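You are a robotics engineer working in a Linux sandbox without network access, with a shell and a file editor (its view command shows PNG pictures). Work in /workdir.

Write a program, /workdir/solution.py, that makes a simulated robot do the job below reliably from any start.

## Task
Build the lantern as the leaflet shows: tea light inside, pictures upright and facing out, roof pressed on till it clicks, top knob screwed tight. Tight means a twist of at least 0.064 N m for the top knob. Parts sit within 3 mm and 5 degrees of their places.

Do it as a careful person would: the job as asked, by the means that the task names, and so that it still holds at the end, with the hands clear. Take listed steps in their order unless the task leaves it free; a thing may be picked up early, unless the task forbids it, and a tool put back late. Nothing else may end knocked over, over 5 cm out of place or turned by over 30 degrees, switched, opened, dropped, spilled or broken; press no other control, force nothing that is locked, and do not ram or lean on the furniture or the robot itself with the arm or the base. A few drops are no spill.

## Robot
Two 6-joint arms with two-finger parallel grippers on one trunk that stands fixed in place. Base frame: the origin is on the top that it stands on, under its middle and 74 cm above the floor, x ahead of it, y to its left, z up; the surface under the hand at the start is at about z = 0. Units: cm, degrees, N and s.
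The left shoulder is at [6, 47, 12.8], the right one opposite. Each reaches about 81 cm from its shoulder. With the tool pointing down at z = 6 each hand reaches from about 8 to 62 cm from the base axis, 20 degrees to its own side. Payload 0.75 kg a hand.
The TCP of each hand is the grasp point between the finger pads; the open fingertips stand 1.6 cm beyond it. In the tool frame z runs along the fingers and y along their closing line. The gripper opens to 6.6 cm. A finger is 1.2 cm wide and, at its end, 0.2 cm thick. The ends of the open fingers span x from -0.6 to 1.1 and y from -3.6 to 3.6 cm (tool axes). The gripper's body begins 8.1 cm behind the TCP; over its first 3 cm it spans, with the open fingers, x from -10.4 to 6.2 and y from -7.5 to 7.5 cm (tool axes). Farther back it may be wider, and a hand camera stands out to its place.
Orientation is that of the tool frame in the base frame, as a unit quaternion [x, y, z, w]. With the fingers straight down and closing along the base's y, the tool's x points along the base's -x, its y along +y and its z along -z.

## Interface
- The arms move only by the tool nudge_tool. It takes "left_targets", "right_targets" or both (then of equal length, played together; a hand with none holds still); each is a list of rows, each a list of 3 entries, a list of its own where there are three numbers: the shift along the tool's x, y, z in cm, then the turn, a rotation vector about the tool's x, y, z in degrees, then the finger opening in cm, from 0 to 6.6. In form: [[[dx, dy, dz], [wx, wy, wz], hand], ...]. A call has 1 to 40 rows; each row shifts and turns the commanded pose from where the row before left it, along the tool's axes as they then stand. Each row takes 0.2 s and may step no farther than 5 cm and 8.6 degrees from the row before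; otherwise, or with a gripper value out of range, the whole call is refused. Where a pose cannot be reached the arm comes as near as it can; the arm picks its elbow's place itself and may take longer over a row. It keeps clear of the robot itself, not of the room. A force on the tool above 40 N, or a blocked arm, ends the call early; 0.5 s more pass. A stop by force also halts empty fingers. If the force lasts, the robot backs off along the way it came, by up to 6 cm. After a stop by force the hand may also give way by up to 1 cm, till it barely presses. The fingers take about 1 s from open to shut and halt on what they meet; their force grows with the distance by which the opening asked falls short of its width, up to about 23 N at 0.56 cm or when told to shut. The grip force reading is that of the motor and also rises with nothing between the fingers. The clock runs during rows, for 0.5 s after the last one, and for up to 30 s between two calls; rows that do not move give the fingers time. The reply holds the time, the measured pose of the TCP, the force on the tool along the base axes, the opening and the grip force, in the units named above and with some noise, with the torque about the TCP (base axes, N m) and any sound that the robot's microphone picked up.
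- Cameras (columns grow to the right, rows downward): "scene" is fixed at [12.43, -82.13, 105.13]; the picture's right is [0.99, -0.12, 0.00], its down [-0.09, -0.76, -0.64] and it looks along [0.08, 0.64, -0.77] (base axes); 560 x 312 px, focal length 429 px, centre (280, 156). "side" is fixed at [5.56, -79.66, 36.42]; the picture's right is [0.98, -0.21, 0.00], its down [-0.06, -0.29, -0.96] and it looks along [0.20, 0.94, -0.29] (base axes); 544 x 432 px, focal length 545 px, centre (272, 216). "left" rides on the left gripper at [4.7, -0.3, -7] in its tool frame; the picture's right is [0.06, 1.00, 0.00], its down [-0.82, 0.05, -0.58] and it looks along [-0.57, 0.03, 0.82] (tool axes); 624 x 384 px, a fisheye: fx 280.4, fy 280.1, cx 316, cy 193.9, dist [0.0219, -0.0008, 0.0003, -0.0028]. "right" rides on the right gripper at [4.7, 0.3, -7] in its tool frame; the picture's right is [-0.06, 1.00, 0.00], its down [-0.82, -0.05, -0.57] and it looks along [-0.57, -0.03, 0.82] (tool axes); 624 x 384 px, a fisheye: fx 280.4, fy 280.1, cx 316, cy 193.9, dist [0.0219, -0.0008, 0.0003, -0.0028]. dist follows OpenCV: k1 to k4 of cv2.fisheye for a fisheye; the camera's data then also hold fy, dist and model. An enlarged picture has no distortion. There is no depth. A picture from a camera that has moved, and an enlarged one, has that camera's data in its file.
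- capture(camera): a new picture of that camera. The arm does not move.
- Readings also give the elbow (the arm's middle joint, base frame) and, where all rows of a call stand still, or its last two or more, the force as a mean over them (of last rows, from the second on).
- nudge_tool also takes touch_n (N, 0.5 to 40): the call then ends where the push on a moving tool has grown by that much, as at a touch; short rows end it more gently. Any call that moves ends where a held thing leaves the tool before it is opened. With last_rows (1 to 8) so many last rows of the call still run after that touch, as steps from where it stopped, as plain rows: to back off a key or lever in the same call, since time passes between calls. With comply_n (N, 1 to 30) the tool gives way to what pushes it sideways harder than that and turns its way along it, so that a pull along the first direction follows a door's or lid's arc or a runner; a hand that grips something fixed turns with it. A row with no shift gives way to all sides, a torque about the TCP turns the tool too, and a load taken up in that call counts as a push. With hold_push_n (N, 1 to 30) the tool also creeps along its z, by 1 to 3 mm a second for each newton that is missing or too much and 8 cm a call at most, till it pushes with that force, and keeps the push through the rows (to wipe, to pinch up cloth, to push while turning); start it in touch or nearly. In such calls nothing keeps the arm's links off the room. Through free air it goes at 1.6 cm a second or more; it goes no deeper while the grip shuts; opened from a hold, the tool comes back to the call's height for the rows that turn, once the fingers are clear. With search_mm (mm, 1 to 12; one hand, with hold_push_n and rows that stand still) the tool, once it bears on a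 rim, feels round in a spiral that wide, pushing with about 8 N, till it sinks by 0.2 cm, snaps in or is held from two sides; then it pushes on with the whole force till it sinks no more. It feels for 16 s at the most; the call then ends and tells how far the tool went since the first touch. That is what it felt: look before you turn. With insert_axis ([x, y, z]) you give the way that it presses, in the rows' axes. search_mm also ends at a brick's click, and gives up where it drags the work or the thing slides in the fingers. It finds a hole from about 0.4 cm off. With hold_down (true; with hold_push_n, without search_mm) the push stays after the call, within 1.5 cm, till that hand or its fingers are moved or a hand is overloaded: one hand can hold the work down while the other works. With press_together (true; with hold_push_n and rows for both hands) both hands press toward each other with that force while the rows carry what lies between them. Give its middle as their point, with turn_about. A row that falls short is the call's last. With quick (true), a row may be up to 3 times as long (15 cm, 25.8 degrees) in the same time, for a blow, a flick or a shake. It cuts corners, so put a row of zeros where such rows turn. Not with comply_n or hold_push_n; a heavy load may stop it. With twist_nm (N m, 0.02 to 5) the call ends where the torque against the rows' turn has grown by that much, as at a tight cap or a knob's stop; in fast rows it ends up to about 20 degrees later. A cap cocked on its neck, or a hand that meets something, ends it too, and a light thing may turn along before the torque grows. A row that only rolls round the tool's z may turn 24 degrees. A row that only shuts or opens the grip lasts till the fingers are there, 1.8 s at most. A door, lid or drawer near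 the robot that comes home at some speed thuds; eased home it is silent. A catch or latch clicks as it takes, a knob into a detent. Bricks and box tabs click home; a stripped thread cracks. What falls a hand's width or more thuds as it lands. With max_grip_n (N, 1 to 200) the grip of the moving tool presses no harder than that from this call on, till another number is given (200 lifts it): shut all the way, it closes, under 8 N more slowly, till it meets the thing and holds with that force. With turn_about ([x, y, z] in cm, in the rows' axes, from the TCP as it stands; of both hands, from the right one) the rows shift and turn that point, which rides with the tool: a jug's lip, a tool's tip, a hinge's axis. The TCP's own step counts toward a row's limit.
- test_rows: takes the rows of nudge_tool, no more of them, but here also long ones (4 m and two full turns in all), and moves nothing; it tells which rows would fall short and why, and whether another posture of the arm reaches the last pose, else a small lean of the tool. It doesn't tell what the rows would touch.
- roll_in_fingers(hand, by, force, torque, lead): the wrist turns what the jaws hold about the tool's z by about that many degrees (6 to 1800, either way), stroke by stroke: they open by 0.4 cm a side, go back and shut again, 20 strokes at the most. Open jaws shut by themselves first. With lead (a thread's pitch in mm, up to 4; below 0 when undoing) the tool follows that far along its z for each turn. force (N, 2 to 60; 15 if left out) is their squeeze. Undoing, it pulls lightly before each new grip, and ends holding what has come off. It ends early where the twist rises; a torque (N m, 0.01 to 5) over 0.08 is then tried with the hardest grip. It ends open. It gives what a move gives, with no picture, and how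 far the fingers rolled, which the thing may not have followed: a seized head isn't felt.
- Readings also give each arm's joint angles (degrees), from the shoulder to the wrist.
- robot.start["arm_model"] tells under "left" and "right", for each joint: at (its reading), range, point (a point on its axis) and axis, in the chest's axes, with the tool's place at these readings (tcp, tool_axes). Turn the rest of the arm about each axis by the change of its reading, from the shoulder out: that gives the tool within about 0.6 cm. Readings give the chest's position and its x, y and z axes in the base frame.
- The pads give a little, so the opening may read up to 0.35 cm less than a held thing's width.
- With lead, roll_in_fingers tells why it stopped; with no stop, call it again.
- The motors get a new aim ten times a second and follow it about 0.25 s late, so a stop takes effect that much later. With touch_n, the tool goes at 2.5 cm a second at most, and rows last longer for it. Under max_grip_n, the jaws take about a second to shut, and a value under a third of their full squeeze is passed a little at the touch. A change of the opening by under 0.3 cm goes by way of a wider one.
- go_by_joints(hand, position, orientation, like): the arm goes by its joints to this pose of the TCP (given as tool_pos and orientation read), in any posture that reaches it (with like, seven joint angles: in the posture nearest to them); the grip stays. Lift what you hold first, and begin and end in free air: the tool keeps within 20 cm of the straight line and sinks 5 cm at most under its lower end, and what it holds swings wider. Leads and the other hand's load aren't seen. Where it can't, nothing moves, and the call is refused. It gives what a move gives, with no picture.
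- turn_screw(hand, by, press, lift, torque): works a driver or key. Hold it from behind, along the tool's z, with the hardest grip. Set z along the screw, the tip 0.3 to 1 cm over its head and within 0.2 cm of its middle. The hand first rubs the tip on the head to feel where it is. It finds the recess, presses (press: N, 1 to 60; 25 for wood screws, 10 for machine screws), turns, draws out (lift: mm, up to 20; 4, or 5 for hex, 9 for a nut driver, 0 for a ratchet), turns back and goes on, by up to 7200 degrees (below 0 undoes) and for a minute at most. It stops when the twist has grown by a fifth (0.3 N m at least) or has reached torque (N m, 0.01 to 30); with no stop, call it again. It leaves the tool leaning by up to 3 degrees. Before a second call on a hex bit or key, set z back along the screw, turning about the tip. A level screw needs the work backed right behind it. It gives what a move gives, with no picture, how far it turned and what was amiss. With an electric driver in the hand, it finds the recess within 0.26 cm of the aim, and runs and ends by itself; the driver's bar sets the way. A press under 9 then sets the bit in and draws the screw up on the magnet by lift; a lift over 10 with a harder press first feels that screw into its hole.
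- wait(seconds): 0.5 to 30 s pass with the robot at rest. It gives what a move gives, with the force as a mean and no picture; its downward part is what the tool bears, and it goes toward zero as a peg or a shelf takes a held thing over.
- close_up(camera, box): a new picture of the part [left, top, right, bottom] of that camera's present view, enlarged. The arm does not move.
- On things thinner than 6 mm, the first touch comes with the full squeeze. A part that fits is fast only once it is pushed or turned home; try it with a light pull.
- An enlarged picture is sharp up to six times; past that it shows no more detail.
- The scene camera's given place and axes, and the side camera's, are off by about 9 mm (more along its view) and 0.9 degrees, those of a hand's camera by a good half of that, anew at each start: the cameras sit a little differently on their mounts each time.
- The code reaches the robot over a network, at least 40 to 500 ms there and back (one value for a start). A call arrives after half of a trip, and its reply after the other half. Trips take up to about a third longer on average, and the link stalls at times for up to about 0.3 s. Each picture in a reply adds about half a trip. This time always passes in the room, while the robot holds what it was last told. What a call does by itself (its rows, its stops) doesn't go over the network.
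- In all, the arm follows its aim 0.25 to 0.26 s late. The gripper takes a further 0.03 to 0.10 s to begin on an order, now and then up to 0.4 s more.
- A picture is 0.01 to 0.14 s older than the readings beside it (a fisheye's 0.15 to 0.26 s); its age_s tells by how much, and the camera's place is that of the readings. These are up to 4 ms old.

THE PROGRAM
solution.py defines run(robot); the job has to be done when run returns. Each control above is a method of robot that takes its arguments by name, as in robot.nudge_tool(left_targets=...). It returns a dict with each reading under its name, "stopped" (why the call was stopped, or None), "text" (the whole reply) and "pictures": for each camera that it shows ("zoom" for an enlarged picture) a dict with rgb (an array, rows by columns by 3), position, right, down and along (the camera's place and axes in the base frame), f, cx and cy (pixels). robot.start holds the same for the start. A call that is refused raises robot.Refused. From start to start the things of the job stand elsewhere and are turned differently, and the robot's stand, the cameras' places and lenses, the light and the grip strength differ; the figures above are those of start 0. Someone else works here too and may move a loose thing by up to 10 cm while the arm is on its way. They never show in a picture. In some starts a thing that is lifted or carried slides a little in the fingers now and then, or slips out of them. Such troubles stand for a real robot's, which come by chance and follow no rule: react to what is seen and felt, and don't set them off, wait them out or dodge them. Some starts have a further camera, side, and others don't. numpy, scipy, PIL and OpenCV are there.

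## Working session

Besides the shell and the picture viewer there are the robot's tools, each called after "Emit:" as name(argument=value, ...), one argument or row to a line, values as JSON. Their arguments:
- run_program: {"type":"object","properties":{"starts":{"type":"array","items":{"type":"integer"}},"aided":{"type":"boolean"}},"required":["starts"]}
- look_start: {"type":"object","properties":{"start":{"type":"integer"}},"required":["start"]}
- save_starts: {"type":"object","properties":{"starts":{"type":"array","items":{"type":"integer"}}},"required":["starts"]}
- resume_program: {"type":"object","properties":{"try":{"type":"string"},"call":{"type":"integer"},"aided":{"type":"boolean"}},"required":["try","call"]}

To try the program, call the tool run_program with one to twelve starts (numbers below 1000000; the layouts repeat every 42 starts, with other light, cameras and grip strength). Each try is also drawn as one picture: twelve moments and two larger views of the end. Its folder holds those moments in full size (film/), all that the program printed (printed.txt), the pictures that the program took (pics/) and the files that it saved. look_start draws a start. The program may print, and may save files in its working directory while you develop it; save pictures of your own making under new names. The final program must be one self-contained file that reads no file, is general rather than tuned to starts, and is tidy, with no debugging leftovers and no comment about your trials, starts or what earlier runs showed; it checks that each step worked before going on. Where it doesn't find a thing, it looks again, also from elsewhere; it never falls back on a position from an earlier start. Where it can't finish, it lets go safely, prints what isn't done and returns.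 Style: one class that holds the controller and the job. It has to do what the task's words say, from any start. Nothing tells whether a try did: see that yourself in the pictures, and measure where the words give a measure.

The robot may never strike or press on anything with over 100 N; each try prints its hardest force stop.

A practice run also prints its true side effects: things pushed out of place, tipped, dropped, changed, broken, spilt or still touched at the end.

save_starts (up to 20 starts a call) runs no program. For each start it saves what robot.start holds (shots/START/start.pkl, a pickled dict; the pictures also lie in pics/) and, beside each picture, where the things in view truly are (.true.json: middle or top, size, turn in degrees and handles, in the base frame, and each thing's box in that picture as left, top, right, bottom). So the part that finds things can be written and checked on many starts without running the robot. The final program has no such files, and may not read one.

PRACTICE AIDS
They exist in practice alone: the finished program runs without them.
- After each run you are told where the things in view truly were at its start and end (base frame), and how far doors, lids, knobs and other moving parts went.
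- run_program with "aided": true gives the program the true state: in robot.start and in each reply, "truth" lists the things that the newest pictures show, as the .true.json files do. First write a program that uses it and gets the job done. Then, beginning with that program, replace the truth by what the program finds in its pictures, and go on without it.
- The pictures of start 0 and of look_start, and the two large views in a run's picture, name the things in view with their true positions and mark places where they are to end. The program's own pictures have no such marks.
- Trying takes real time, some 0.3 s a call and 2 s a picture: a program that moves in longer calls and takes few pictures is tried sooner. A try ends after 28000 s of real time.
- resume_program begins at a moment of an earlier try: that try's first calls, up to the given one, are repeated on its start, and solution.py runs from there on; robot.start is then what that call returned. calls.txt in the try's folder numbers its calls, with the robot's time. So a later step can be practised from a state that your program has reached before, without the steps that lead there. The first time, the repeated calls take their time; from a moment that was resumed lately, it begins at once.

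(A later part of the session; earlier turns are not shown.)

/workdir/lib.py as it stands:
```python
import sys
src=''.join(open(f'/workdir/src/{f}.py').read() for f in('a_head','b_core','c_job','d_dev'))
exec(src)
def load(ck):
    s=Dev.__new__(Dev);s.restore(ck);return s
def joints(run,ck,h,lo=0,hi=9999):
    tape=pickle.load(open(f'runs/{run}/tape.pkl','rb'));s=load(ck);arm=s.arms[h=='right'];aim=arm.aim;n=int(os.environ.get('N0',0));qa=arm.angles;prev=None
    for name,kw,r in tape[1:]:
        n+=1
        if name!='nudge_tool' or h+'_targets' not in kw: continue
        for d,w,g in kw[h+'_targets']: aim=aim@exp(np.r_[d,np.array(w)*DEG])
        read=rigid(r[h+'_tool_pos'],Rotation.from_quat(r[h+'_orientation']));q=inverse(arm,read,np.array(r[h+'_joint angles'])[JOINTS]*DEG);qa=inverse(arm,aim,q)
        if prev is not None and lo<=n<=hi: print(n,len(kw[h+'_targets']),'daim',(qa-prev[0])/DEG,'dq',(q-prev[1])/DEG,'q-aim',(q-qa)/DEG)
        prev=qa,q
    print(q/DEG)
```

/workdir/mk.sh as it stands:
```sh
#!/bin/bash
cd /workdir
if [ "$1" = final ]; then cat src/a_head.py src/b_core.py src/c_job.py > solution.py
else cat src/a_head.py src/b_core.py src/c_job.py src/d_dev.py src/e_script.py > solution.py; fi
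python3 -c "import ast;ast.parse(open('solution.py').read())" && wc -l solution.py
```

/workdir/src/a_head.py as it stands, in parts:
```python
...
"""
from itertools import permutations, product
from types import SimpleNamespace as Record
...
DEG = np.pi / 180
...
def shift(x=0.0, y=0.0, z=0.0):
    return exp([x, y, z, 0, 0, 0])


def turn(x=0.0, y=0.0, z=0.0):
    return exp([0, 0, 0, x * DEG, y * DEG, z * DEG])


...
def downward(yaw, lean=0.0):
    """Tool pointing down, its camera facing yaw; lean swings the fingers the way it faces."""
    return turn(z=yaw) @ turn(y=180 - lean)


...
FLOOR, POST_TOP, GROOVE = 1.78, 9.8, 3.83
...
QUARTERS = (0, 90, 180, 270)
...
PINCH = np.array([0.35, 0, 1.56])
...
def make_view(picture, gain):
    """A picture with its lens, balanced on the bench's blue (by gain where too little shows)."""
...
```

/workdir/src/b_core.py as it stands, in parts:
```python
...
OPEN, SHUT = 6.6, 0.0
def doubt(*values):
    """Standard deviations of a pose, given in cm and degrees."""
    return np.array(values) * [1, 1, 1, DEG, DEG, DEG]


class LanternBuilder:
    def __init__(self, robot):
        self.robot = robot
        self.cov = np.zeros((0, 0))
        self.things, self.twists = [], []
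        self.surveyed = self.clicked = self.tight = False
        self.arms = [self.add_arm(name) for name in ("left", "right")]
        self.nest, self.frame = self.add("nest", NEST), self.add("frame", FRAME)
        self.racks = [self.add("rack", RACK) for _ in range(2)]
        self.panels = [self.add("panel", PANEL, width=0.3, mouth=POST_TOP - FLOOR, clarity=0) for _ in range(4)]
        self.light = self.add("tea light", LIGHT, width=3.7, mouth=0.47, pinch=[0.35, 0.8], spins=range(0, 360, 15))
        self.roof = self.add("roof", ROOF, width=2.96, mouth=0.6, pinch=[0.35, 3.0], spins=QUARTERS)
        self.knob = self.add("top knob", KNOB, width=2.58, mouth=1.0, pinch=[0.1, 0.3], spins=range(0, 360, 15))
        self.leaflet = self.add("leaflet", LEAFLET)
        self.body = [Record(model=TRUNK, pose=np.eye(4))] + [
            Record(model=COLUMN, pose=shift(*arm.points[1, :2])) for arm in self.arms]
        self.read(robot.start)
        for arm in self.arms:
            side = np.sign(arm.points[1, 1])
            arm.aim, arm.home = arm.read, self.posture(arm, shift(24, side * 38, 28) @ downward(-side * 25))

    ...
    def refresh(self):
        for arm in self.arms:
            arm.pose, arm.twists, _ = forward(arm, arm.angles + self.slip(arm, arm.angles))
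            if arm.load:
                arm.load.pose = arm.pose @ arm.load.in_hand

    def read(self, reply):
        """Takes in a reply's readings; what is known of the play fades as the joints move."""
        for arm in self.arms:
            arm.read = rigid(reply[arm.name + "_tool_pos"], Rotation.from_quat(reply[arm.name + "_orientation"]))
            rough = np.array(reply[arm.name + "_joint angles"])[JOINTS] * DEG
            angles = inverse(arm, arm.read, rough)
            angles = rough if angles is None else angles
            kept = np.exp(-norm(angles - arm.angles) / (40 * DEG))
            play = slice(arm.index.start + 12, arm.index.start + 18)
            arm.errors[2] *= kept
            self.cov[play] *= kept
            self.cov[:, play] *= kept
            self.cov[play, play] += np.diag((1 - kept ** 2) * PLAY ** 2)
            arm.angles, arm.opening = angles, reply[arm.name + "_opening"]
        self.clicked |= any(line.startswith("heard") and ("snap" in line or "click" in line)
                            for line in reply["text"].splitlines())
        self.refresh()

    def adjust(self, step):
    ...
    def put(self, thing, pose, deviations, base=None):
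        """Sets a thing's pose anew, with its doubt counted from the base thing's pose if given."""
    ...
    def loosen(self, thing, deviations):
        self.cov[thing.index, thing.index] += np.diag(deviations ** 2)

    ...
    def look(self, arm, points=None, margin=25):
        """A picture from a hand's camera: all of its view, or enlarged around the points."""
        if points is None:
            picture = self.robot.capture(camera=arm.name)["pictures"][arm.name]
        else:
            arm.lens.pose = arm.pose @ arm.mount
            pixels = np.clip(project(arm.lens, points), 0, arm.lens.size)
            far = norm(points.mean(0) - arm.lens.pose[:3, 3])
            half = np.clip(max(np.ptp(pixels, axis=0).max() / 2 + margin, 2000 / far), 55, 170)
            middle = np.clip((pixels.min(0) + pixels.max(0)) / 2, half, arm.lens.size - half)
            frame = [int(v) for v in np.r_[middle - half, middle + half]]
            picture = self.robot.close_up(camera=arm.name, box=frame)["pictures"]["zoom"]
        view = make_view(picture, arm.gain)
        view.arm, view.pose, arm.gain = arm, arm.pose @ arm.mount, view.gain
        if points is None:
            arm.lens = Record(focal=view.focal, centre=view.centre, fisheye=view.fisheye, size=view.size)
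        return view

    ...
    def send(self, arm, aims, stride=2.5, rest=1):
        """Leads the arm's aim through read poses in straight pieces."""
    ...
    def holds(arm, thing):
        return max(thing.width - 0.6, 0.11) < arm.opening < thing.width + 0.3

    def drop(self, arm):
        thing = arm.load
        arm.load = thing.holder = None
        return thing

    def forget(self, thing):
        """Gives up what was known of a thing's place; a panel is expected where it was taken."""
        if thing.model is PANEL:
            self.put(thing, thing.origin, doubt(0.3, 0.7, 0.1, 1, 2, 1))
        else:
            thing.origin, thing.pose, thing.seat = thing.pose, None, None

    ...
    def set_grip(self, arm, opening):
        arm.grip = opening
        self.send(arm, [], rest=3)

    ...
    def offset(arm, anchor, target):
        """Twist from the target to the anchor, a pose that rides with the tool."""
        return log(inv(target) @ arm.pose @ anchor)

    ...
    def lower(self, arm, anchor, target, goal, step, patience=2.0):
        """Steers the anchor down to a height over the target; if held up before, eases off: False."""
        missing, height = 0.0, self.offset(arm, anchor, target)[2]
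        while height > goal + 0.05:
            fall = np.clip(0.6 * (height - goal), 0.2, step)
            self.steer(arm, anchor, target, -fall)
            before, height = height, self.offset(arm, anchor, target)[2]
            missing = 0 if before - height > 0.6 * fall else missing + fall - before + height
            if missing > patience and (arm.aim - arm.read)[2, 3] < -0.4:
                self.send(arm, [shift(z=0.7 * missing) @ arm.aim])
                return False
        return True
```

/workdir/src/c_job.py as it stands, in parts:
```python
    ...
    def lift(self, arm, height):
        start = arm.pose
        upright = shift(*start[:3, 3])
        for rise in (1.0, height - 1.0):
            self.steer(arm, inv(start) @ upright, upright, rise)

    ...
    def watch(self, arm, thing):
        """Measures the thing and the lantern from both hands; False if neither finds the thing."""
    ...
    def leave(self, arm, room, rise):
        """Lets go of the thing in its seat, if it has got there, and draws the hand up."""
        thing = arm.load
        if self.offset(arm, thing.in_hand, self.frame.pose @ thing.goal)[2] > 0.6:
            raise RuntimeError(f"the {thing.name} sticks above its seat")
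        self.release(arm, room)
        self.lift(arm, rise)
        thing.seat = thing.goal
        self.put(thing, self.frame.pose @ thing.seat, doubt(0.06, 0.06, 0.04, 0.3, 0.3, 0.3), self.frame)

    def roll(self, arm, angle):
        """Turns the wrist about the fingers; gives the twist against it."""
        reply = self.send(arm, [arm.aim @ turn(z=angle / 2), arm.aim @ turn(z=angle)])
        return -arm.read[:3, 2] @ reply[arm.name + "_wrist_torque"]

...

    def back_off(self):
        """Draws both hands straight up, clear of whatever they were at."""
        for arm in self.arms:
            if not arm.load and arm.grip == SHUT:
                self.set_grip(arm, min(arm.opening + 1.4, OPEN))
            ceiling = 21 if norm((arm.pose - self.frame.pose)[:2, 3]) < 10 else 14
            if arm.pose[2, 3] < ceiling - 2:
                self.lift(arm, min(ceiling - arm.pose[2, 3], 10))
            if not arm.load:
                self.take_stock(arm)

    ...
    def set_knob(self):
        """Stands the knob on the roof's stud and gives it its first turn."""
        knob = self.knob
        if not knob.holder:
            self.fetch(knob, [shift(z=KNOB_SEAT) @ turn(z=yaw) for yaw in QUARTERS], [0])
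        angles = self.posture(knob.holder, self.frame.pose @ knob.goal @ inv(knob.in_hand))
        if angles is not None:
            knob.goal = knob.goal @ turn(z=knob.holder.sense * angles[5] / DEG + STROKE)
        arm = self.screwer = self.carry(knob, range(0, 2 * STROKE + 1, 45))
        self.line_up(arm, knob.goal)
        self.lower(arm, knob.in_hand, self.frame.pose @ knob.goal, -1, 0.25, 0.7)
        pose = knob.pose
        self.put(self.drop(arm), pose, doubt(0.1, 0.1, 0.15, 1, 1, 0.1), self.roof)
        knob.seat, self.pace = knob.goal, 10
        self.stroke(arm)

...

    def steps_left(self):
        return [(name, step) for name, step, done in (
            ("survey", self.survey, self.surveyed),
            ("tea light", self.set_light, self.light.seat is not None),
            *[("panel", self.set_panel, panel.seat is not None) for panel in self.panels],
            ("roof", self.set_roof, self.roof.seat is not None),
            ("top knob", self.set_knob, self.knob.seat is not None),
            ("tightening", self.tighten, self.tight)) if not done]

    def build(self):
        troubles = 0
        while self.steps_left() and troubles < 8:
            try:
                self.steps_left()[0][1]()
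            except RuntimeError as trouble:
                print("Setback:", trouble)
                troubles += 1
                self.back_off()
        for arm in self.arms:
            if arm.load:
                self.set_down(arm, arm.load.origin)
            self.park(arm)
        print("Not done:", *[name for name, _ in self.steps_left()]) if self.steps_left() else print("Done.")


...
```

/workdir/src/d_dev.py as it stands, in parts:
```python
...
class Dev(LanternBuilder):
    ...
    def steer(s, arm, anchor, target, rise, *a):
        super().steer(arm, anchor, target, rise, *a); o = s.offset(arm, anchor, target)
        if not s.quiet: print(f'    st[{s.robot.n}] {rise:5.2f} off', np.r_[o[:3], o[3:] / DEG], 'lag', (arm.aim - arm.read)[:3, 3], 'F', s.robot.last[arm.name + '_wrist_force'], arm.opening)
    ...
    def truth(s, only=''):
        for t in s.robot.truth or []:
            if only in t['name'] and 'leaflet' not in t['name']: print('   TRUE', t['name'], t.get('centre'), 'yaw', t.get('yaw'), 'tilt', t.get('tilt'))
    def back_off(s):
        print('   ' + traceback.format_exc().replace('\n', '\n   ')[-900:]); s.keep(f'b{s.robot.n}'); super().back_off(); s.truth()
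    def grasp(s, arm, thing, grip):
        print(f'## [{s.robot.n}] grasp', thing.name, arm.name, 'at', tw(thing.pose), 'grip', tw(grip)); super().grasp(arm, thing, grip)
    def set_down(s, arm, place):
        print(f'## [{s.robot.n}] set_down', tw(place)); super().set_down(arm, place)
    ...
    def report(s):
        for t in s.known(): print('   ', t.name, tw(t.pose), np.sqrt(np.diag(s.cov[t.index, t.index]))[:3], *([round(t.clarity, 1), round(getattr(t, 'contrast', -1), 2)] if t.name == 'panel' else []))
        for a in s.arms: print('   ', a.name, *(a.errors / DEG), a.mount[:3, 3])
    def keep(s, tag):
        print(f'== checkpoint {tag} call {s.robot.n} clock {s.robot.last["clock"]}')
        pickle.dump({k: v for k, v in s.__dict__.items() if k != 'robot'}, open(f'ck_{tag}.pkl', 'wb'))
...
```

Emit:
resume_program(
  try="027_start2",
  call=641,
  aided=true,
)

```text
start 2: the program ran to its end; ended at 1012 s after 26 calls; force stops 0; side effects: none; picture: runs/028_start2/film.png
truly, at the start (base frame, cm): electric tea light middle [37.2, 17.8, 2.0], turned -179.0 degrees; picture panel middle [29.5, 30.0, 4.4], turned -90.0 degrees; picture panel middle [29.5, 20.0, 4.4], turned -90.0 degrees; picture panel middle [29.5, -10.0, 4.4], turned -90.0 degrees; picture panel middle [29.5, -20.0, 4.4], turned -90.0 degrees; lantern roof middle [20.5, 36.9, 2.8], turned -34.0 degrees; top knob middle [8.3, 10.6, 1.7], turned 176.0 degrees; lantern frame middle [24.5, 5.0, 5.1], turned -90.0 degrees; leaflet middle [54.9, 13.4, 13.3], turned -90.0 degrees; filament spool middle [61.5, 59.0, 3.3], turned 36.0 degrees
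truly, at the end (base frame, cm): electric tea light middle [24.5, 5.0, 3.8], turned 180.0 degrees; picture panel middle [24.4, 8.9, 5.8], turned 180.0 degrees; picture panel middle [28.2, 5.1, 5.8], turned 90.0 degrees; picture panel middle [24.5, 1.3, 5.8], turned 0.0 degrees; picture panel middle [20.6, 5.1, 5.8], turned -90.0 degrees; lantern roof middle [24.5, 5.0, 11.9], turned 0.0 degrees; top knob middle [24.5, 5.0, 15.4], turned -138.0 degrees; lantern frame middle [24.5, 5.0, 5.1], turned -90.0 degrees; leaflet middle [54.9, 13.4, 13.3], turned -90.0 degrees
53] r f785 roof      ok sup 0.95 n 203 chi 10 [-0.    0.05  0.03  0.05 -0.04 -0.06]
   m[653] r f785 top knob  ok sup 0.82 n 78 chi 1 [ 0.03 -0.06 -0.17  1.23  3.4  -0.34]
   W[653] top knob True [-0.08  0.04  0.21 -0.27 -0.14 -0.04] hand [0.23 0.02 2.77] [  0.05   0.05 -57.3 ]
    st[654] -1.00 off [ 0.22 -0.08  5.52 -0.78 -0.57  0.17] lag [-0.14 -0.03  0.14] F [2.6, -3.4, 3.5] 3.95
    st[655] -1.00 off [ 0.14  0.06  4.72 -0.68 -0.16 -0.04] lag [-0.2  -0.13 -0.06] F [-0.7, -2.7, 3.8] 3.95
    st[656] -0.91 off [ 0.14  0.09  4.06 -0.52 -0.16 -0.08] lag [-0.27 -0.21 -0.31] F [1.2, -1.4, 3.7] 3.95
    st[657] -0.52 off [0.13 0.13 3.43 0.06 0.07 0.06] lag [-0.36 -0.29 -0.2 ] F [-0.1, 0.2, 2.7] 3.95
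    st[658] -0.20 off [ 0.08  0.06  3.27  0.14  0.15 -0.11] lag [-0.39 -0.29 -0.24] F [-0.6, 1.1, 2.5] 3.95
    st[659] -0.20 off [-0.06 -0.08  3.   -0.04 -0.16  0.03] lag [-0.3  -0.19 -0.17] F [1.0, -0.5, 3.5] 3.95
      T [24.5, 5.0, 12.0] 0.0 0 [9.2, 14.7]
   m[660] l f549 nest      ok sup 0.95 n 17 chi 1 [ 0.05  0.02 -0.16  0.1  -0.04 -0.1 ]
   m[660] l f549 roof      ok sup 0.99 n 111 chi 12 [-0.04  0.    0.17 -0.04 -0.02  0.26]
   m[660] l f549 top knob  ok sup 0.76 n 150 chi 0 [ 0.04  0.01  0.04  0.13  0.27 -0.89]
   m[661] r f785 nest      ok sup 0.93 n 110 chi 3 [ 0.01 -0.03  0.01  0.1   0.07 -0.06]
   m[661] r f785 frame     ok sup 0.91 n 104 chi 1 [-0.01  0.01 -0.   -0.07 -0.04 -0.08]
   m[661] r f785 roof      ok sup 0.92 n 168 chi 10 [-0.    0.04  0.03  0.02 -0.01 -0.08]
   m[661] r f785 top knob  ok sup 0.93 n 10 chi 3 [-0.03 -0.02 -0.02  0.03 -0.04  0.  ]
   W[661] top knob True [-0.08  0.03  0.21 -0.18 -0.14 -0.05] hand [ 0.48  0.07 -0.12] [ -0.01   0.11 -57.3 ]
0 [-0.11 -0.06  2.75  0.   -0.08 -0.06] lag [-0.25 -0.22 -0.18] F [1.8, -1.1, 3.7]
      T [24.5, 5.0, 12.0] 0.0 0 [9.2, 14.7]
1 [-0.08 -0.12  2.58  0.09  0.   -0.06] lag [-0.28 -0.16 -0.26] F [-1.5, 2.9, 3.5]
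      T [24.5, 5.0, 12.0] 0.0 0 [9.2, 14.7]
  [664] nudge_tool: None heard: snap
2 [-0.07 -0.19  2.46 -0.   -0.24  0.09] lag [-0.29 -0.1  -0.39] F [0.4, 0.4, 5.0]
      T [24.5, 5.0, 11.9] 0.0 0 [9.1, 14.6]
      T [24.5, 5.0, 11.9] 0.0 0 [9.1, 14.6]
    st[666]  1.00 off [ 0.01 -0.05  0.91 -0.09 -0.09  0.05] lag [-0.24 -0.18  0.95] F [-1.3, 2.8, -3.9] 3.99
    st[667]  6.00 off [-0.13 -0.08  7.31 -0.36 -0.34  0.24] lag [-0.12 -0.11  0.56] F [-3.0, 7.4, -4.8] 3.99
      T [24.5, 5.0, 11.9] 0.0 0 [9.1, 14.6]
== checkpoint x call 667 clock 1011.4
calls 667 pictures 6 cpu 2 clock 1011.4
```

```bash
cd /workdir && cp -r src src_bak2 && python3 - <<'EOF'
import re
def sub(path, old, new):
    s = open(path).read(); assert s.count(old) == 1, (path, old, s.count(old)); open(path, 'w').write(s.replace(old, new))
b, c, a = 'src/b_core.py', 'src/c_job.py', 'src/a_head.py'
sub(a, "from itertools import", "import re\nfrom itertools import")
sub(b, '''    return np.array(values) * [1, 1, 1, DEG, DEG, DEG]

''', '''    return np.array(values) * [1, 1, 1, DEG, DEG, DEG]


SLIDE = doubt(0.4, 0.4, 0.4, 5, 5, 5)
PANEL_SEATS = [turn(z=yaw) @ shift(GROOVE, 0, FLOOR) for yaw in QUARTERS]
ROOF_SEAT, KNOB_SEAT = 9.2, 13.7
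# The wrist turns the knob from this far before its middle position to this far past it (degrees).
STROKE = 135
# Where the left hand looks from (x, y, z, yaw); the right one mirrors it.
LOOKOUTS = ((14, 14, 25, -20), (26, 16, 22, -95), (28, 26, 23, -145), (16, 28, 26, -15),
            (20, 26, 24, 175), (24, 34, 24, 50), (16, 14, 24, -130), (28, 14, 22, 10))

''')
sub(b, '''        self.clicked |= any(line.startswith("heard") and ("snap" in line or "click" in line)
                            for line in reply["text"].splitlines())
        self.refresh()
''', '''        self.listen(reply)
        self.refresh()

    def listen(self, reply):
        """Keeps track of the roof's catch, which snaps as it takes and pops as it lets go."""
        for sounds in re.findall("heard.*", reply["text"]):
            for sound in re.findall("snap|pop", sounds):
                self.clicked = sound == "snap"
''')
sub(b, '''            picture = self.robot.capture(camera=arm.name)["pictures"][arm.name]
''', '''            reply = self.robot.capture(camera=arm.name)
''')
sub(b, '''            picture = self.robot.close_up(camera=arm.name, box=frame)["pictures"]["zoom"]
        view = make_view(picture, arm.gain)
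''', '''            reply = self.robot.close_up(camera=arm.name, box=frame)
        self.listen(reply)
        view = make_view(reply["pictures"][arm.name if points is None else "zoom"], arm.gain)
''')
sub(b, '''        self.surveyed = self.clicked = self.tight = False
''', '''        self.surveyed = self.clicked = self.tight = False
        self.screwer, self.push = None, 0.0
''')
sub(b, '''            self.steer(arm, anchor, target, -fall)
''', '''            self.steer(arm, anchor, target, -fall, 0.6 if missing < 0.15 else 0.2)
''')
s = open(c).read()
i = s.index('    def roll(self'); j = s.index('    def back_off(self')
s = s[:i] + '''    def roll(self, arm, angle, sink=0.0):
        """Turns the wrist about the fingers; gives the twist against it."""
        aim = shift(z=-sink) @ arm.aim
        reply = self.send(arm, [aim @ turn(z=angle / 2), aim @ turn(z=angle)])
        return -arm.read[:3, 2] @ reply[arm.name + "_wrist_torque"]

    def stroke(self, arm):
        """Turns the knob as far as the wrist goes, or till the twist shows it to be tight.

        The hand bears down lightly all the while, since a pull on the knob would undo the roof's catch.
        """
        self.set_grip(arm, SHUT)
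        pace = 10
        while arm.sense * arm.angles[5] < STROKE * DEG and self.holds(arm, self.knob) and not self.tight:
            self.twists.append(self.roll(arm, pace, self.push + (arm.aim - arm.read)[2, 3]))
            recent = np.array(self.twists[-3:]) - np.median(self.twists)
            pace = 3 if recent.max() > 0.055 else 10
            if len(self.twists) > 20:
                self.tight = recent.mean() > 0.09 or recent[-1] > 0.19
                if not self.clicked:
                    break
        self.send(arm, [shift(z=0.3) @ arm.aim])
        self.set_grip(arm, 4)

    def over_roof(self, arm, along, spacing):
        """(anchor, target) that put the fingers upright on the roof's middle, at the nearest yaw in that spacing."""
        facing = inv(self.roof.pose) @ arm.pose
        yaw = spacing * round(np.arctan2(-facing[0, 1], facing[1, 1]) / DEG / spacing)
        return shift(along, 0, PINCH[2]) @ inv(downward(yaw)), self.roof.pose

    def press_roof(self, arm):
        """Presses the roof home again, with the fingertips on both sides of its boss."""
        anchor, target = self.over_roof(arm, PINCH[0], 90)
        self.steer(arm, anchor, target, 1.2, 1)
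        self.watch(arm, self.knob)
        self.lower(arm, anchor, target, 3.1, 1)
        for _ in range(12):
            if not self.clicked:
                self.send(arm, [shift(z=-0.25) @ arm.aim])
        self.lift(arm, 5)

''' + s[j:]
i = s.index('        self.lower(arm, knob.in_hand, self.frame.pose @ knob.goal, -1'); j = s.index('    def steps_left')
s = s[:i] + '''        self.lower(arm, knob.in_hand, self.frame.pose @ knob.goal, -1, 0.25, 0.4)
        pose, self.push = knob.pose, 0.1 - (arm.aim - arm.read)[2, 3]
        self.put(self.drop(arm), pose, doubt(0.1, 0.1, 0.15, 1, 1, 0.1), self.roof)
        knob.seat = knob.goal
        self.stroke(arm)

    def tighten(self):
        """Screws the knob down stroke by stroke, centring the open fingers on it in between."""
        arm, knob = self.screwer, self.knob
        for _ in range(20):
            if not self.clicked:
                self.press_roof(arm)
            if self.tight and self.clicked:
                self.lift(arm, 6)
                return
            for share in (0.5, 1):
                self.roll(arm, share * (-STROKE - arm.sense * arm.angles[5] / DEG), -0.4)
                self.loosen(knob, doubt(0, 0, 0.1, 0, 0, 0))
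                if not self.watch(arm, knob):
                    self.forget(knob)
                    raise RuntimeError("the top knob has come off")
            anchor, target = self.over_roof(arm, 0, 1)
            while self.offset(arm, anchor, target)[2] < 5.7:
                self.steer(arm, anchor, target, 0.5)
            self.lower(arm, anchor, target, 5.3, 0.6)
            self.stroke(arm)
        raise RuntimeError("the top knob does not tighten")

''' + s[j:]
i = s.index('    def build(self')
s = s[:i] + '''    def attempt(self, step, *arguments):
        try:
            step(*arguments)
        except (RuntimeError, self.robot.Refused) as trouble:
            print("Setback:", trouble)
            return False
        return True

    def build(self):
        setbacks = 0
        while self.steps_left() and setbacks < 8:
            if not self.attempt(self.steps_left()[0][1]):
                setbacks += 1
                self.attempt(self.back_off)
        for arm in self.arms:
            if arm.load:
                self.attempt(self.set_down, arm, arm.load.origin)
            self.attempt(self.park, arm)
        left = [name for name, _ in self.steps_left()]
        print("Not done: " + ", ".join(left) if left else "The lantern is built.")


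def run(robot):
    LanternBuilder(robot).build()
'''
s = s.replace('("tightening", self.tighten, self.tight))', '("tightening", self.tighten, self.tight and self.clicked))')
s = s.replace('''        self.lift(arm, rise)
        thing.seat = thing.goal
''', '''        self.lift(arm, rise)
        self.watch(arm, thing)
        thing.seat = thing.goal
''')
open(c, 'w').write(s)
d = 'src/d_dev.py'
sub(d, '''    def back_off(s):
        print('   ' + traceback.format_exc().replace('\\n', '\\n   ')[-900:]); s.keep(f'b{s.robot.n}'); super().back_off(); s.truth()
''', '''    def attempt(s, step, *a):
        def go():
            try: step(*a)
            except Exception: print('   ' + traceback.format_exc().replace('\\n', '\\n   ')[-900:]); raise
        return super().attempt(go)
    def back_off(s):
        s.keep(f'b{s.robot.n}'); s.truth(); super().back_off(); s.truth()
    def press_roof(s, arm):
        print(f'## [{s.robot.n}] press_roof'); super().press_roof(arm)
''')
sub(d, "s.robot.last[\"clock\"]}')", "s.robot.last[\"clock\"]}')") if False else None
EOF
cat > src/e_script.py <<'EOF'
RESUME = None
def script(s):
    s.build(); s.report()
EOF
./mk.sh; python3 - <<'EOF'
import pickle
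t=pickle.load(open('/workdir/runs/027_start2/tape.pkl','rb'))
for n in (340,348): print(repr(t[n][2]['text'][:1500]), t[n][2].keys())
exec(open('/workdir/lib.py').read())
for yaw in (10,100,-170):
    f=downward(yaw); print(np.arctan2(-f[0,1],f[1,1])/DEG)
EOF
```

```text
1423 solution.py
'2.38 times; it has an f, cx and cy of its own' dict_keys(['stopped', 'text', '2.38 times; it has an f, cx and cy of its own', 'truth', 'pictures'])
"clock: 544.7\nleft_tool_pos: [24.51, 5.26, 16.33]\nleft_orientation: [-0.577, 0.817, 0.009, -0.018]\nleft_wrist_force: [-4.3, 5.3, 10.1]\nleft_wrist_torque: [-0.23, -0.01, 0.05]\nleft_opening: 2.46\nleft_finger_force: 33.0\nleft_joint angles: [65.1, 20.3, 0.0, 74.7, 2.3, 85.6, 135.3]\nleft_elbow: [12.71, 32.47, 38.92]\nright_tool_pos: [11.97, -2.53, 22.97]\nright_orientation: [-0.221, 0.927, 0.093, 0.289]\nright_wrist_force: [0.4, -3.7, 0.7]\nright_wrist_torque: [-0.07, 0.06, -0.09]\nright_opening: 6.59\nright_finger_force: 0.0\nright_joint angles: [95.8, 5.5, 0.0, 89.9, -33.5, 71.0, 76.2]\nright_elbow: [5.2, -38.52, 42.09]\nleft joints allow a turn about the tool's z of: [310.0, -40.0]\nchest position: [-0.01, 0.0, 12.8]\nchest axes: [[1.0, 0.0, 0.0001], [0.0, 1.0, 0.0], [-0.0001, 0.0, 1.0]]\nheard: pop" dict_keys(['stopped', 'text', 'clock', 'left_tool_pos', 'left_orientation', 'left_wrist_force', 'left_wrist_torque', 'left_opening', 'left_finger_force', 'left_joint angles', 'left_elbow', 'right_tool_pos', 'right_orientation', 'right_wrist_force', 'right_wrist_torque', 'right_opening', 'right_finger_force', 'right_joint angles', 'right_elbow', "left joints allow a turn about the tool's z of", 'chest position', 'chest axes', 'heard', 'truth', 'pictures'])
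10.0
100.0
-170.0
```

```bash
cd /workdir && cat > src/e_script.py <<'EOF'
RESUME = ('/workdir/runs/027_start18/ck_s7.pkl', 302)
def script(s):
    s.build(); s.report()
EOF
./mk.sh
```

```text
1423 solution.py
```

Emit:
resume_program(
  try="027_start18",
  call=302,
  aided=true,
)

```text
start 18: the program ran to its end; ended at 1139 s after 438 calls; force stops 0; side effects: none; picture: runs/029_start18/film.png
truly, at the start (base frame, cm): electric tea light middle [33.6, 29.9, 2.0], turned 67.0 degrees; picture panel middle [24.5, 40.0, 4.4], turned -90.0 degrees; picture panel middle [24.5, 30.0, 4.4], turned -90.0 degrees; picture panel middle [24.5, 0.0, 4.4], turned -90.0 degrees; picture panel middle [24.5, -10.0, 4.4], turned -90.0 degrees; lantern roof middle [-1.9, 25.2, 2.8], turned 23.0 degrees; top knob middle [33.0, -9.4, 1.7], turned 38.0 degrees; stock carton middle [56.5, -39.0, 5.5], turned -85.0 degrees; lantern frame middle [19.5, 15.0, 5.1], turned -90.0 degrees; leaflet middle [49.1, 14.4, 13.3], turned -88.0 degrees
truly, at the end (base frame, cm): electric tea light middle [19.5, 14.9, 3.8], turned 68.0 degrees; picture panel middle [19.6, 18.8, 5.8], turned 180.0 degrees; picture panel middle [23.4, 15.0, 5.8], turned 90.0 degrees; picture panel middle [19.5, 11.2, 5.8], turned 0.0 degrees; picture panel middle [15.8, 15.0, 5.8], turned -90.0 degrees; lantern roof middle [19.6, 14.9, 11.9], turned 0.0 degrees; top knob middle [19.6, 14.9, 15.4], turned 104.0 degrees; lantern frame middle [19.6, 14.9, 5.1], turned -90.0 degrees; leaflet middle [49.1, 14.4, 13.3], turned -88.0 degrees; stock carton middle [56.5, -39.0, 5.5], turned -85.0 degrees
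g [ 0.28  0.31 -0.06] F [2.1, -6.7, 3.0] 3.99
    st[708] -0.30 off [-0.02 -0.14  5.47 -0.17 -0.1  -0.02] lag [ 0.31  0.27 -0.02] F [1.9, -5.6, 2.7] 3.99
    st[709] -0.20 off [-0.   -0.16  5.39 -0.33 -0.08  0.  ] lag [ 0.31  0.38 -0.14] F [1.5, -5.1, 3.1] 3.99
    st[710] -0.20 off [ 0.02  0.01  5.19 -0.07 -0.06  0.03] lag [ 0.28  0.3  -0.14] F [2.1, -3.5, 3.4] 3.99
## [710] stroke knob [ 0.01 -0.02  4.72 -0.23  0.15] tips [0.02 0.01 5.19] lag [ 0.28  0.3  -0.14]
     twists 3 6 3 4 6 4 1 3 8 7 4 6 4 5 7 3 4 4 6 7 16 17 30 tips [ 0.01 -0.03  5.02] tight True
   TRUE top knob [19.6, 14.9, 15.4] yaw 104.0 tilt 0
    st[737]  1.00 off [-0.11  0.3   0.38  0.98  0.32 -0.12] lag [0.42 0.04 0.27] F [-1.4, 3.3, -4.9] 4.03
    st[738]  5.00 off [ 0.11 -0.03  5.06  1.11  0.24  0.  ] lag [0.27 0.21 0.58] F [-0.2, -0.1, -4.6] 4.03
== checkpoint s9 call 738 clock 1128.1
   TRUE electric tea light [19.5, 14.9, 3.8] yaw 68.0 tilt 0
   TRUE picture panel [19.6, 18.8, 5.8] yaw 180.0 tilt 0
   TRUE picture panel [23.4, 15.0, 5.8] yaw 90.0 tilt 0
   TRUE picture panel [19.5, 11.2, 5.8] yaw 0.0 tilt 0
   TRUE picture panel [15.8, 15.0, 5.8] yaw -90.0 tilt 0
   TRUE lantern roof [19.6, 14.9, 11.9] yaw 0.0 tilt 0
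   TRUE top knob [19.6, 14.9, 15.4] yaw 104.0 tilt 0
   TRUE lantern frame [19.6, 14.9, 5.1] yaw -90.0 tilt 0
The lantern is built.
    nest [19.72 14.53 -0.03 -0.01 -0.22  0.44] [0.11 0.1  0.02]
    frame [19.83 14.59 -0.03 -0.01 -0.06  0.71] [0.11 0.1  0.02]
    rack [24.62 34.63  0.02 -0.02 -0.05  0.5 ] [0.13 0.1  0.02]
    rack [24.87 -5.46  0.    0.05  0.03  0.51] [0.12 0.11 0.02]
    panel [23.55 14.57  1.75 -0.01 -0.06  0.46] [0.13 0.12 0.04] 3.8 0.52
    panel [19.7  18.37  1.75 -0.06 -0.04 90.42] [0.12 0.13 0.04] 3.4 0.41
    panel [  15.86   14.47    1.74    0.1    -0.02 -179.52] [0.13 0.12 0.04] 4.5 0.58
    panel [ 19.74  10.69   1.75   0.04  -0.06 -89.54] [0.12 0.13 0.04] 3.7 0.48
    tea light [19.74 14.54  1.75 -0.01 -0.06  0.46] [0.13 0.12 0.04]
    roof [19.77 14.53  9.19  0.07 -0.03  0.46] [0.11 0.1  0.02]
    top knob [19.77 14.5  13.92 -0.19  0.08 65.71] [0.1  0.11 0.03]
    leaflet [40.5  13.75  0.    0.    0.    3.  ] [1.   1.   0.02]
    left [-1.83 -0.65  0.3   5.49 -0.84 -2.18] [ 0.    0.15 -0.14  0.12 -0.26 -0.  ] [ 0. -0.  0.  0. -0. -0.] [ 5.29 -0.08 -7.04]
    right [-0.2  -1.08  1.4   1.1  -2.36  1.84] [ 0.   -0.08  0.19  0.98  0.66  0.  ] [ 0.01  0.   -0.04  0.04  0.03 -0.04] [ 4.47 -0.2  -6.27]
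calls 740 pictures 45 cpu 22 clock 1138.5
```

```bash
cd /workdir; grep -E "^##|Setback|heard|twists|route spare|== check|TRUE top" runs/029_start18/printed.txt | cut -c1-220
```

```text
## [302] grasp top knob right at [ 33.39 -10.14  -0.     0.    -0.    -0.  ] grip [  0.1    0.     1.86   0.   180.     0.  ]
## [321] set_down [14. -6.  0.  0.  0.  0.]
## [341] grasp top knob left at [14. -6.  0.  0.  0.  0.] grip [  0.1    0.     1.86   0.   180.     0.  ]
## [365] line_up
## [380] stroke knob [ 0.01 -0.05  5.4  -0.56  0.1 ] tips [0.05 0.03 5.36] lag [-0.1   0.09 -0.58]
     twists 8 -1 1 2 5 2 6 3 5 5 9 6 2 6 2 5 6 4 1 0 6 3 8 8 9 10 2 5 tips [0.05 0.1  5.13] tight False
   TRUE top knob [19.5, 15.0, 16.1] yaw -169.0 tilt 0
== checkpoint s8 call 411 clock 645.5
   TRUE top knob [19.5, 15.0, 16.1] yaw -169.0 tilt 0
## [423] stroke knob [-0.01  0.    5.28 -0.02 -0.  ] tips [-0.   -0.05  5.23] lag [-0.11  0.11  0.21]
     twists 1 2 5 4 5 8 6 10 3 5 8 8 8 8 7 11 6 9 6 8 8 5 9 9 12 7 7 10 7 6 tips [ 0.11 -0.06  4.77] tight False
   TRUE top knob [19.5, 14.9, 16.0] yaw -89.0 tilt 0
## [467] stroke knob [ 0.   -0.01  5.16 -0.11  0.01] tips [ 0.04 -0.15  5.29] lag [ 0.02  0.06 -0.35]
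  [470] nudge_tool: None heard: pop
     twists 2 3 tips [ 0.01 -0.11  5.03] tight False
   TRUE top knob [19.6, 14.9, 15.9] yaw -108.0 tilt 0
## [472] press_roof
  [483] nudge_tool: None heard: snap
## [498] stroke knob [-0.02 -0.03  5.19 -0.23  0.11] tips [-0.1   0.01  5.33] lag [ 0.    0.02 -0.34]
     twists 6 4 2 3 5 2 2 5 5 4 7 3 6 3 2 2 1 2 3 3 0 2 4 0 5 1 2 2 tips [ 0.   -0.03  5.01] tight False
   TRUE top knob [19.5, 14.9, 15.9] yaw -27.0 tilt 0
## [542] stroke knob [-0.01 -0.01  5.07 -0.2   0.24] tips [0.04 0.09 5.19] lag [-0.04  0.05 -0.28]
     twists 5 7 5 2 2 4 5 4 4 9 9 7 4 5 9 6 7 8 8 5 6 7 10 6 7 6 14 4 tips [-0.06  0.04  4.89] tight False
   TRUE top knob [19.5, 14.9, 15.8] yaw 59.0 tilt 0
## [584] stroke knob [ 0.   -0.02  4.98 -0.16  0.27] tips [0.05 0.01 5.22] lag [ 0.08  0.11 -0.2 ]
     twists 6 7 6 3 3 5 10 7 2 3 6 5 6 3 6 5 4 6 7 5 3 7 3 6 0 -1 6 1 tips [0.01 0.02 4.93] tight False
   TRUE top knob [19.6, 14.9, 15.7] yaw 147.0 tilt 0
## [627] stroke knob [ 0.01 -0.02  4.9  -0.19  0.27] tips [ 0.   -0.06  5.27] lag [0.18 0.24 0.05]
     twists 0 6 0 6 7 8 3 6 6 5 10 5 3 7 10 7 7 4 0 7 4 5 7 1 8 4 10 2 tips [ 0.08 -0.02  4.95] tight False
   TRUE top knob [19.6, 14.9, 15.6] yaw -134.0 tilt 0
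## [669] stroke knob [ 0.01 -0.01  4.81 -0.2   0.19] tips [ 0.01 -0.08  5.32] lag [ 0.2   0.21 -0.47]
     twists 5 6 4 4 6 3 5 8 7 8 3 2 8 5 2 8 7 7 6 7 8 8 6 4 3 2 5 tips [0.03 0.03 4.96] tight False
   TRUE top knob [19.6, 14.9, 15.5] yaw -44.0 tilt 0
## [710] stroke knob [ 0.01 -0.02  4.72 -0.23  0.15] tips [0.02 0.01 5.19] lag [ 0.28  0.3  -0.14]
     twists 3 6 3 4 6 4 1 3 8 7 4 6 4 5 7 3 4 4 6 7 16 17 30 tips [ 0.01 -0.03  5.02] tight True
   TRUE top knob [19.6, 14.9, 15.4] yaw 104.0 tilt 0
== checkpoint s9 call 738 clock 1128.1
   TRUE top knob [19.6, 14.9, 15.4] yaw 104.0 tilt 0
```

```bash
cd /workdir && uptime && cat > an10.py <<'EOF'
import pickle,sys,numpy as np
from scipy.spatial.transform import Rotation
np.set_printoptions(suppress=True,linewidth=200,precision=2)
t=pickle.load(open('runs/029_start18/tape.pkl','rb'))
by={}
for n,(name,kw,r) in enumerate(t):
    if name!='nudge_tool' or 'left_targets' not in kw or n+302<380: continue
    rows=kw['left_targets']; k=0
    for d,w,g in rows[::-1]:
        if any(d) or any(w): break
        k+=1
    by.setdefault(k,[]).append(r['right_wrist_torque']+r['right_wrist_force'])
for k,v in by.items(): print(k,len(v),np.mean(v,0),np.std(v,0)*[100,100,100,1,1,1])
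for n,(name,kw,r) in enumerate(t):
    if name=='nudge_tool' and (465<=n+302<=471 or 424<=n+302<=452 or 728<=n+302<=736):
        R=Rotation.from_quat(r['left_orientation']).as_matrix()
        print(n+302,np.array(r['left_tool_pos']),'F',np.array(r['left_wrist_force']),'T',np.array(r['left_wrist_torque']),'tw %.2f'%(-R[:,2]@r['left_wrist_torque']),r['left_joint angles'][4:],r['left_opening'],r.get('heard',''))
EOF
python3 an10.py
```

```text
 19:37:23 up  5:28,  0 users,  load average: 0.00, 0.00, 0.00
1 307 [ 0.   -0.   -0.01 -0.02 -0.25  0.02] [1.97 2.09 2.21 0.52 0.73 0.51]
3 18 [ 0.01 -0.   -0.    0.02 -0.46 -0.04] [1.92 1.95 2.06 0.51 0.86 0.4 ]
2 1 [-0.02 -0.02  0.   -0.4   0.    0.  ] [0. 0. 0. 0. 0. 0.]
424 [20.39 15.01 15.76] F [ 2.5 -5.4  0.4] T [-0.05  0.04 -0.01] tw -0.01 [-5.5, 77.2, 135.4] 2.47 
425 [20.37 15.01 15.73] F [ 1.6 -2.8 13.9] T [0.41 0.31 0.06] tw 0.01 [-5.5, 76.0, 125.8] 2.47 
426 [20.37 15.01 15.72] F [-0.2 -0.3 14.5] T [0.38 0.32 0.06] tw 0.02 [-5.5, 75.8, 115.7] 2.48 
427 [20.37 15.   15.72] F [-1.   0.9 12.2] T [0.14 0.25 0.07] tw 0.05 [-5.5, 75.8, 105.9] 2.48 
428 [20.37 15.   15.71] F [-1.6  0.4 11.5] T [0.25 0.24 0.07] tw 0.04 [-5.5, 75.8, 95.9] 2.48 
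429 [20.37 15.   15.71] F [-1.8  2.7 10.1] T [-0.1   0.13  0.05] tw 0.05 [-5.5, 75.8, 85.8] 2.48 
430 [20.35 14.98 15.69] F [-1.   2.  10.7] T [-0.08  0.17  0.08] tw 0.08 [-5.5, 75.8, 76.1] 2.48 
431 [20.36 14.97 15.69] F [-0.7  1.1 11.3] T [0.23 0.23 0.09] tw 0.06 [-5.5, 75.7, 65.7] 2.48 
432 [20.36 14.97 15.68] F [ 0.1 -0.1 12. ] T [0.09 0.3  0.12] tw 0.10 [-5.5, 75.7, 56.2] 2.47 
433 [20.36 14.97 15.67] F [ 1.1 -1.6 13.1] T [0.2  0.27 0.06] tw 0.03 [-5.6, 75.7, 46.0] 2.47 
434 [20.36 14.97 15.66] F [ 0.3 -1.9 13.3] T [0.25 0.28 0.08] tw 0.05 [-5.6, 75.6, 36.1] 2.47 
435 [20.37 14.97 15.66] F [ 0.3  0.3 10.8] T [0.01 0.26 0.09] tw 0.08 [-5.6, 75.6, 26.0] 2.47 
436 [20.37 14.97 15.65] F [-0.3  0.2 10.9] T [0.04 0.26 0.09] tw 0.08 [-5.6, 75.6, 16.3] 2.47 
437 [20.38 14.97 15.64] F [ 0.2 -0.5 10.6] T [-0.03  0.33  0.09] tw 0.08 [-5.6, 75.5, 6.3] 2.47 
438 [20.4  15.   15.63] F [ 1.  -0.1 10.3] T [0.08 0.37 0.1 ] tw 0.08 [-5.6, 75.5, -4.1] 2.47 
439 [20.41 14.99 15.63] F [-1.7  3.3  9.4] T [-0.08  0.28  0.07] tw 0.07 [-5.6, 75.5, -13.7] 2.47 
440 [20.41 15.   15.62] F [ 0.3 -0.4 10.3] T [-0.01  0.42  0.12] tw 0.11 [-5.6, 75.5, -23.8] 2.47 
441 [20.42 15.   15.61] F [ 0.3  0.6 11.2] T [0.04 0.4  0.07] tw 0.06 [-5.6, 75.5, -33.8] 2.47 
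442 [20.42 15.   15.6 ] F [-0.7  0.3 10.5] T [0.12 0.4  0.11] tw 0.09 [-5.6, 75.5, -43.9] 2.47 
443 [20.43 15.   15.6 ] F [-0.2  0.7 10.2] T [0.12 0.37 0.08] tw 0.06 [-5.6, 75.4, -53.9] 2.47 
444 [20.43 14.99 15.59] F [ 0.6 -0.3  9.7] T [0.14 0.41 0.1 ] tw 0.08 [-5.7, 75.4, -63.8] 2.47 
445 [20.44 14.99 15.59] F [ 1.2  0.4 10.1] T [0.18 0.36 0.11] tw 0.08 [-5.7, 75.4, -73.8] 2.47 
446 [20.44 14.98 15.58] F [-0.1 -0.9 11.6] T [0.24 0.35 0.08] tw 0.05 [-5.7, 75.3, -83.8] 2.47 
447 [20.44 14.97 15.58] F [ 0.2 -0.7 10.2] T [0.22 0.33 0.12] tw 0.09 [-5.7, 75.3, -93.9] 2.47 
448 [20.46 14.93 15.56] F [ 0.9  0.2 11.3] T [0.23 0.28 0.12] tw 0.09 [-5.7, 75.3, -103.9] 2.47 
449 [20.46 14.92 15.56] F [ 0.2 -0.8 11.8] T [0.13 0.28 0.14] tw 0.12 [-5.7, 75.2, -113.9] 2.47 
450 [20.46 14.92 15.56] F [-1.   4.7  7.8] T [-0.37  0.13  0.04] tw 0.07 [-5.7, 75.2, -116.9] 2.47 
451 [20.46 14.92 15.56] F [-2.   4.2  9.2] T [-0.39  0.16  0.04] tw 0.07 [-5.7, 75.3, -119.9] 2.47 
452 [20.46 14.91 15.55] F [-0.7  4.2  8.1] T [-0.39  0.15  0.07] tw 0.10 [-5.7, 75.3, -122.8] 2.47 
465 [20.43 14.88 16.21] F [-0.7  0.7  2.6] T [0.28 0.06 0.  ] tw -0.03 [-5.7, 78.1, 134.9] 3.95 
466 [20.46 14.8  16.14] F [-0.6  1.3  3.6] T [ 0.31  0.03 -0.01] tw -0.04 [-5.7, 77.8, 134.9] 3.95 
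467 [20.45 14.79 15.94] F [ 0.2 -0.9  3.3] T [ 0.16  0.05 -0.02] tw -0.04 [-5.7, 77.8, 135.0] 3.95 
468 [20.44 14.8  15.91] F [ 0.3 -0.2  3.8] T [-0.07 -0.01  0.05] tw 0.06 [-5.7, 77.8, 135.0] 2.48 
469 [20.38 14.78 15.87] F [-0.9  0.9 13.2] T [0.19 0.   0.04] tw 0.02 [-5.7, 77.7, 125.6] 2.48 
470 [20.38 14.76 15.85] F [-2.5  3.9 10.3] T [ 0.08 -0.06  0.03] tw 0.03 [-5.7, 77.6, 115.5] 2.48 pop
471 [20.37 14.77 15.85] F [-3.4  6.6  3.9] T [-0.31 -0.26 -0.04] tw -0.00 [-5.7, 77.7, 115.5] 2.48 
728 [20.43 14.9  15.7 ] F [-1.7  1.7  6.8] T [-0.09  0.31  0.04] tw 0.04 [-5.5, 76.6, -34.8] 2.43 
729 [20.43 14.9  15.7 ] F [-1.2  1.5  7.7] T [0.02 0.27 0.05] tw 0.04 [-5.5, 76.7, -44.7] 2.43 
730 [20.42 14.9  15.69] F [-1.3  2.2  8.4] T [-0.01  0.27  0.07] tw 0.06 [-5.5, 76.6, -54.6] 2.43 
731 [20.42 14.9  15.69] F [-0.8 -0.3 10.1] T [0.22 0.22 0.1 ] tw 0.07 [-5.5, 76.7, -64.5] 2.43 
732 [20.42 14.9  15.69] F [-1.6  1.1  9.1] T [-0.03  0.25  0.17] tw 0.16 [-5.5, 76.7, -73.9] 2.43 
733 [20.41 14.9  15.68] F [ 0.5 -1.3 10.9] T [0.4  0.22 0.21] tw 0.17 [-5.5, 76.6, -77.2] 2.43 
734 [20.4  14.89 15.67] F [-0.4 -3.  12.4] T [0.46 0.23 0.35] tw 0.30 [-5.5, 76.6, -79.4] 2.43 
735 [20.39 14.9  15.67] F [-0.8 -0.1  4.5] T [-0.12 -0.03  0.29] tw 0.30 [-5.5, 76.6, -79.5] 2.43 
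736 [20.41 14.92 15.65] F [-1.7  1.6  1.2] T [-0.2  -0.04 -0.03] tw -0.01 [-5.5, 76.6, -81.1] 4.03 
```

```bash
cd /workdir && grep -h "tight True" runs/02[5-7]_*/printed.txt | cut -c1-200; cat > an10.py <<'EOF'
import pickle,sys,numpy as np
from scipy.spatial.transform import Rotation
np.set_printoptions(suppress=True,linewidth=200,precision=2)
for run in sys.argv[1:]:
    t=pickle.load(open(f'runs/{run}/tape.pkl','rb'))
    out=[]
    for n,(name,kw,r) in enumerate(t):
        if name!='nudge_tool': continue
        h=list(kw)[0].split('_')[0]
        if kw[h+'_targets'][-1][2]==0 and 2.2<r[h+'_opening']<2.7:
            R=Rotation.from_quat(r[h+'_orientation']).as_matrix()
            out.append((r[h+'_joint angles'][6],round(-R[:,2]@r[h+'_wrist_torque'],2),r[h+'_finger_force'],r[h+'_wrist_force'][2]))
    print(run,[tuple(map(float,o)) for o in out[-9:]])
EOF
python3 an10.py 027_start1 027_start2 027_start5 027_start18 029_start18; head -c 1500 runs/029_start18/calls.txt | tail -3; ls -la --time-style=full-iso runs/029_start18 | head -20
```

```text
     twists 3 6 5 3 3 4 5 2 0 5 2 1 3 -2 1 5 -1 5 2 7 13 11 13 tips [-0.01 -0.07  5.01] tight True
     twists 1 7 2 3 0 5 5 5 3 3 -1 5 6 3 6 4 6 5 6 15 13 14 tips [ 0.11 -0.    5.19] tight True
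     twists 6 5 3 4 0 2 4 2 2 4 3 1 3 3 3 2 5 6 10 12 13 15 tips [ 0.01 -0.04  5.23] tight True
     twists 6 5 6 3 2 4 1 5 4 5 5 2 5 5 4 5 4 6 11 11 13 10 14 tips [-0.05  0.06  5.37] tight True
027_start1 [(14.9, 0.01, 26.5, 0.1), (24.8, 0.05, 27.2, 0.1), (34.6, -0.01, 27.2, 0.4), (44.8, 0.05, 27.0, 0.2), (54.8, 0.02, 26.9, -0.5), (64.4, 0.07, 26.9, -0.1), (74.2, 0.13, 27.0, -0.4), (77.0, 0.11, 26.8, -0.1), (80.1, 0.13, 27.5, 0.4)]
027_start2 [(-4.6, 0.03, 33.0, -0.7), (-14.4, 0.03, 32.9, 3.1), (-24.4, 0.02, 33.1, 0.3), (-34.8, 0.05, 32.9, 0.6), (-44.4, 0.06, 33.1, 0.0), (-54.1, 0.1, 33.4, -0.5), (-56.9, 0.12, 33.0, 1.4), (-59.9, 0.13, 33.0, -0.5), (-62.6, 0.15, 32.5, -0.5)]
027_start5 [(-14.3, 0.04, 29.6, 0.4), (-24.5, 0.05, 30.0, -0.1), (-34.2, 0.04, 29.9, -0.1), (-44.3, 0.06, 29.3, 1.8), (-54.1, 0.11, 30.7, 1.4), (-56.9, 0.11, 30.4, 3.4), (-60.0, 0.13, 29.9, -0.1), (-62.6, 0.1, 30.5, 0.1), (-65.7, 0.14, 29.6, -0.5)]
027_start18 [(-4.6, 0.03, 33.3, 2.0), (-14.6, 0.06, 33.0, 0.9), (-24.7, 0.04, 32.8, 0.7), (-34.7, 0.06, 32.7, 0.3), (-44.8, 0.05, 33.2, 0.3), (-54.4, 0.06, 33.3, 1.7), (-64.2, 0.15, 32.8, 0.3), (-67.1, 0.13, 32.3, 0.1), (-70.0, 0.14, 33.4, -0.2)]
029_start18 [(-24.9, 0.03, 33.2, 7.9), (-34.8, 0.04, 33.2, 6.8), (-44.7, 0.04, 33.0, 7.7), (-54.6, 0.06, 32.5, 8.4), (-64.5, 0.07, 33.3, 10.1), (-73.9, 0.16, 33.3, 9.1), (-77.2, 0.17, 32.6, 10.9), (-79.4, 0.3, 32.5, 12.4), (-79.5, 0.3, 32.4, 4.5)]
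71 135.3 s nudge_tool
72 136.5 s nudge_tool
73 137.7 s nudge_total 4172
drwxr-xr-x  5 agent agent    4096 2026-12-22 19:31:47.065732608 +0000 .
drwxr-xr-x 32 agent agent    4096 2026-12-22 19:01:05.490975465 +0000 ..
-rw-r--r--  1 agent agent   16737 1970-01-01 00:00:00.000000000 +0000 calls.txt
-rw-r--r--  1 agent agent  706189 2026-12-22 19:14:19.215785600 +0000 ck_s8.pkl
-rw-r--r--  1 agent agent  709875 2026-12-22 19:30:50.086305627 +0000 ck_s9.pkl
drwxr-xr-x  2 agent agent    4096 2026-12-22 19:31:47.029732606 +0000 film
-rw-r--r--  1 agent agent 1245267 1970-01-01 00:00:00.000000000 +0000 film.png
drwxr-xr-x  2 agent agent    4096 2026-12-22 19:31:03.205730758 +0000 ov
drwxr-xr-x  2 agent agent    4096 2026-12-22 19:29:14.734148266 +0000 pics
-rw-r--r--  1 agent agent   31733 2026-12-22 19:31:03.217730758 +0000 printed.txt
-rw-r--r--  1 agent agent   72679 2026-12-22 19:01:05.496070828 +0000 solution.py
-rw-r--r--  1 agent agent 1449746 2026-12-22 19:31:03.217730758 +0000 tape.pkl
```

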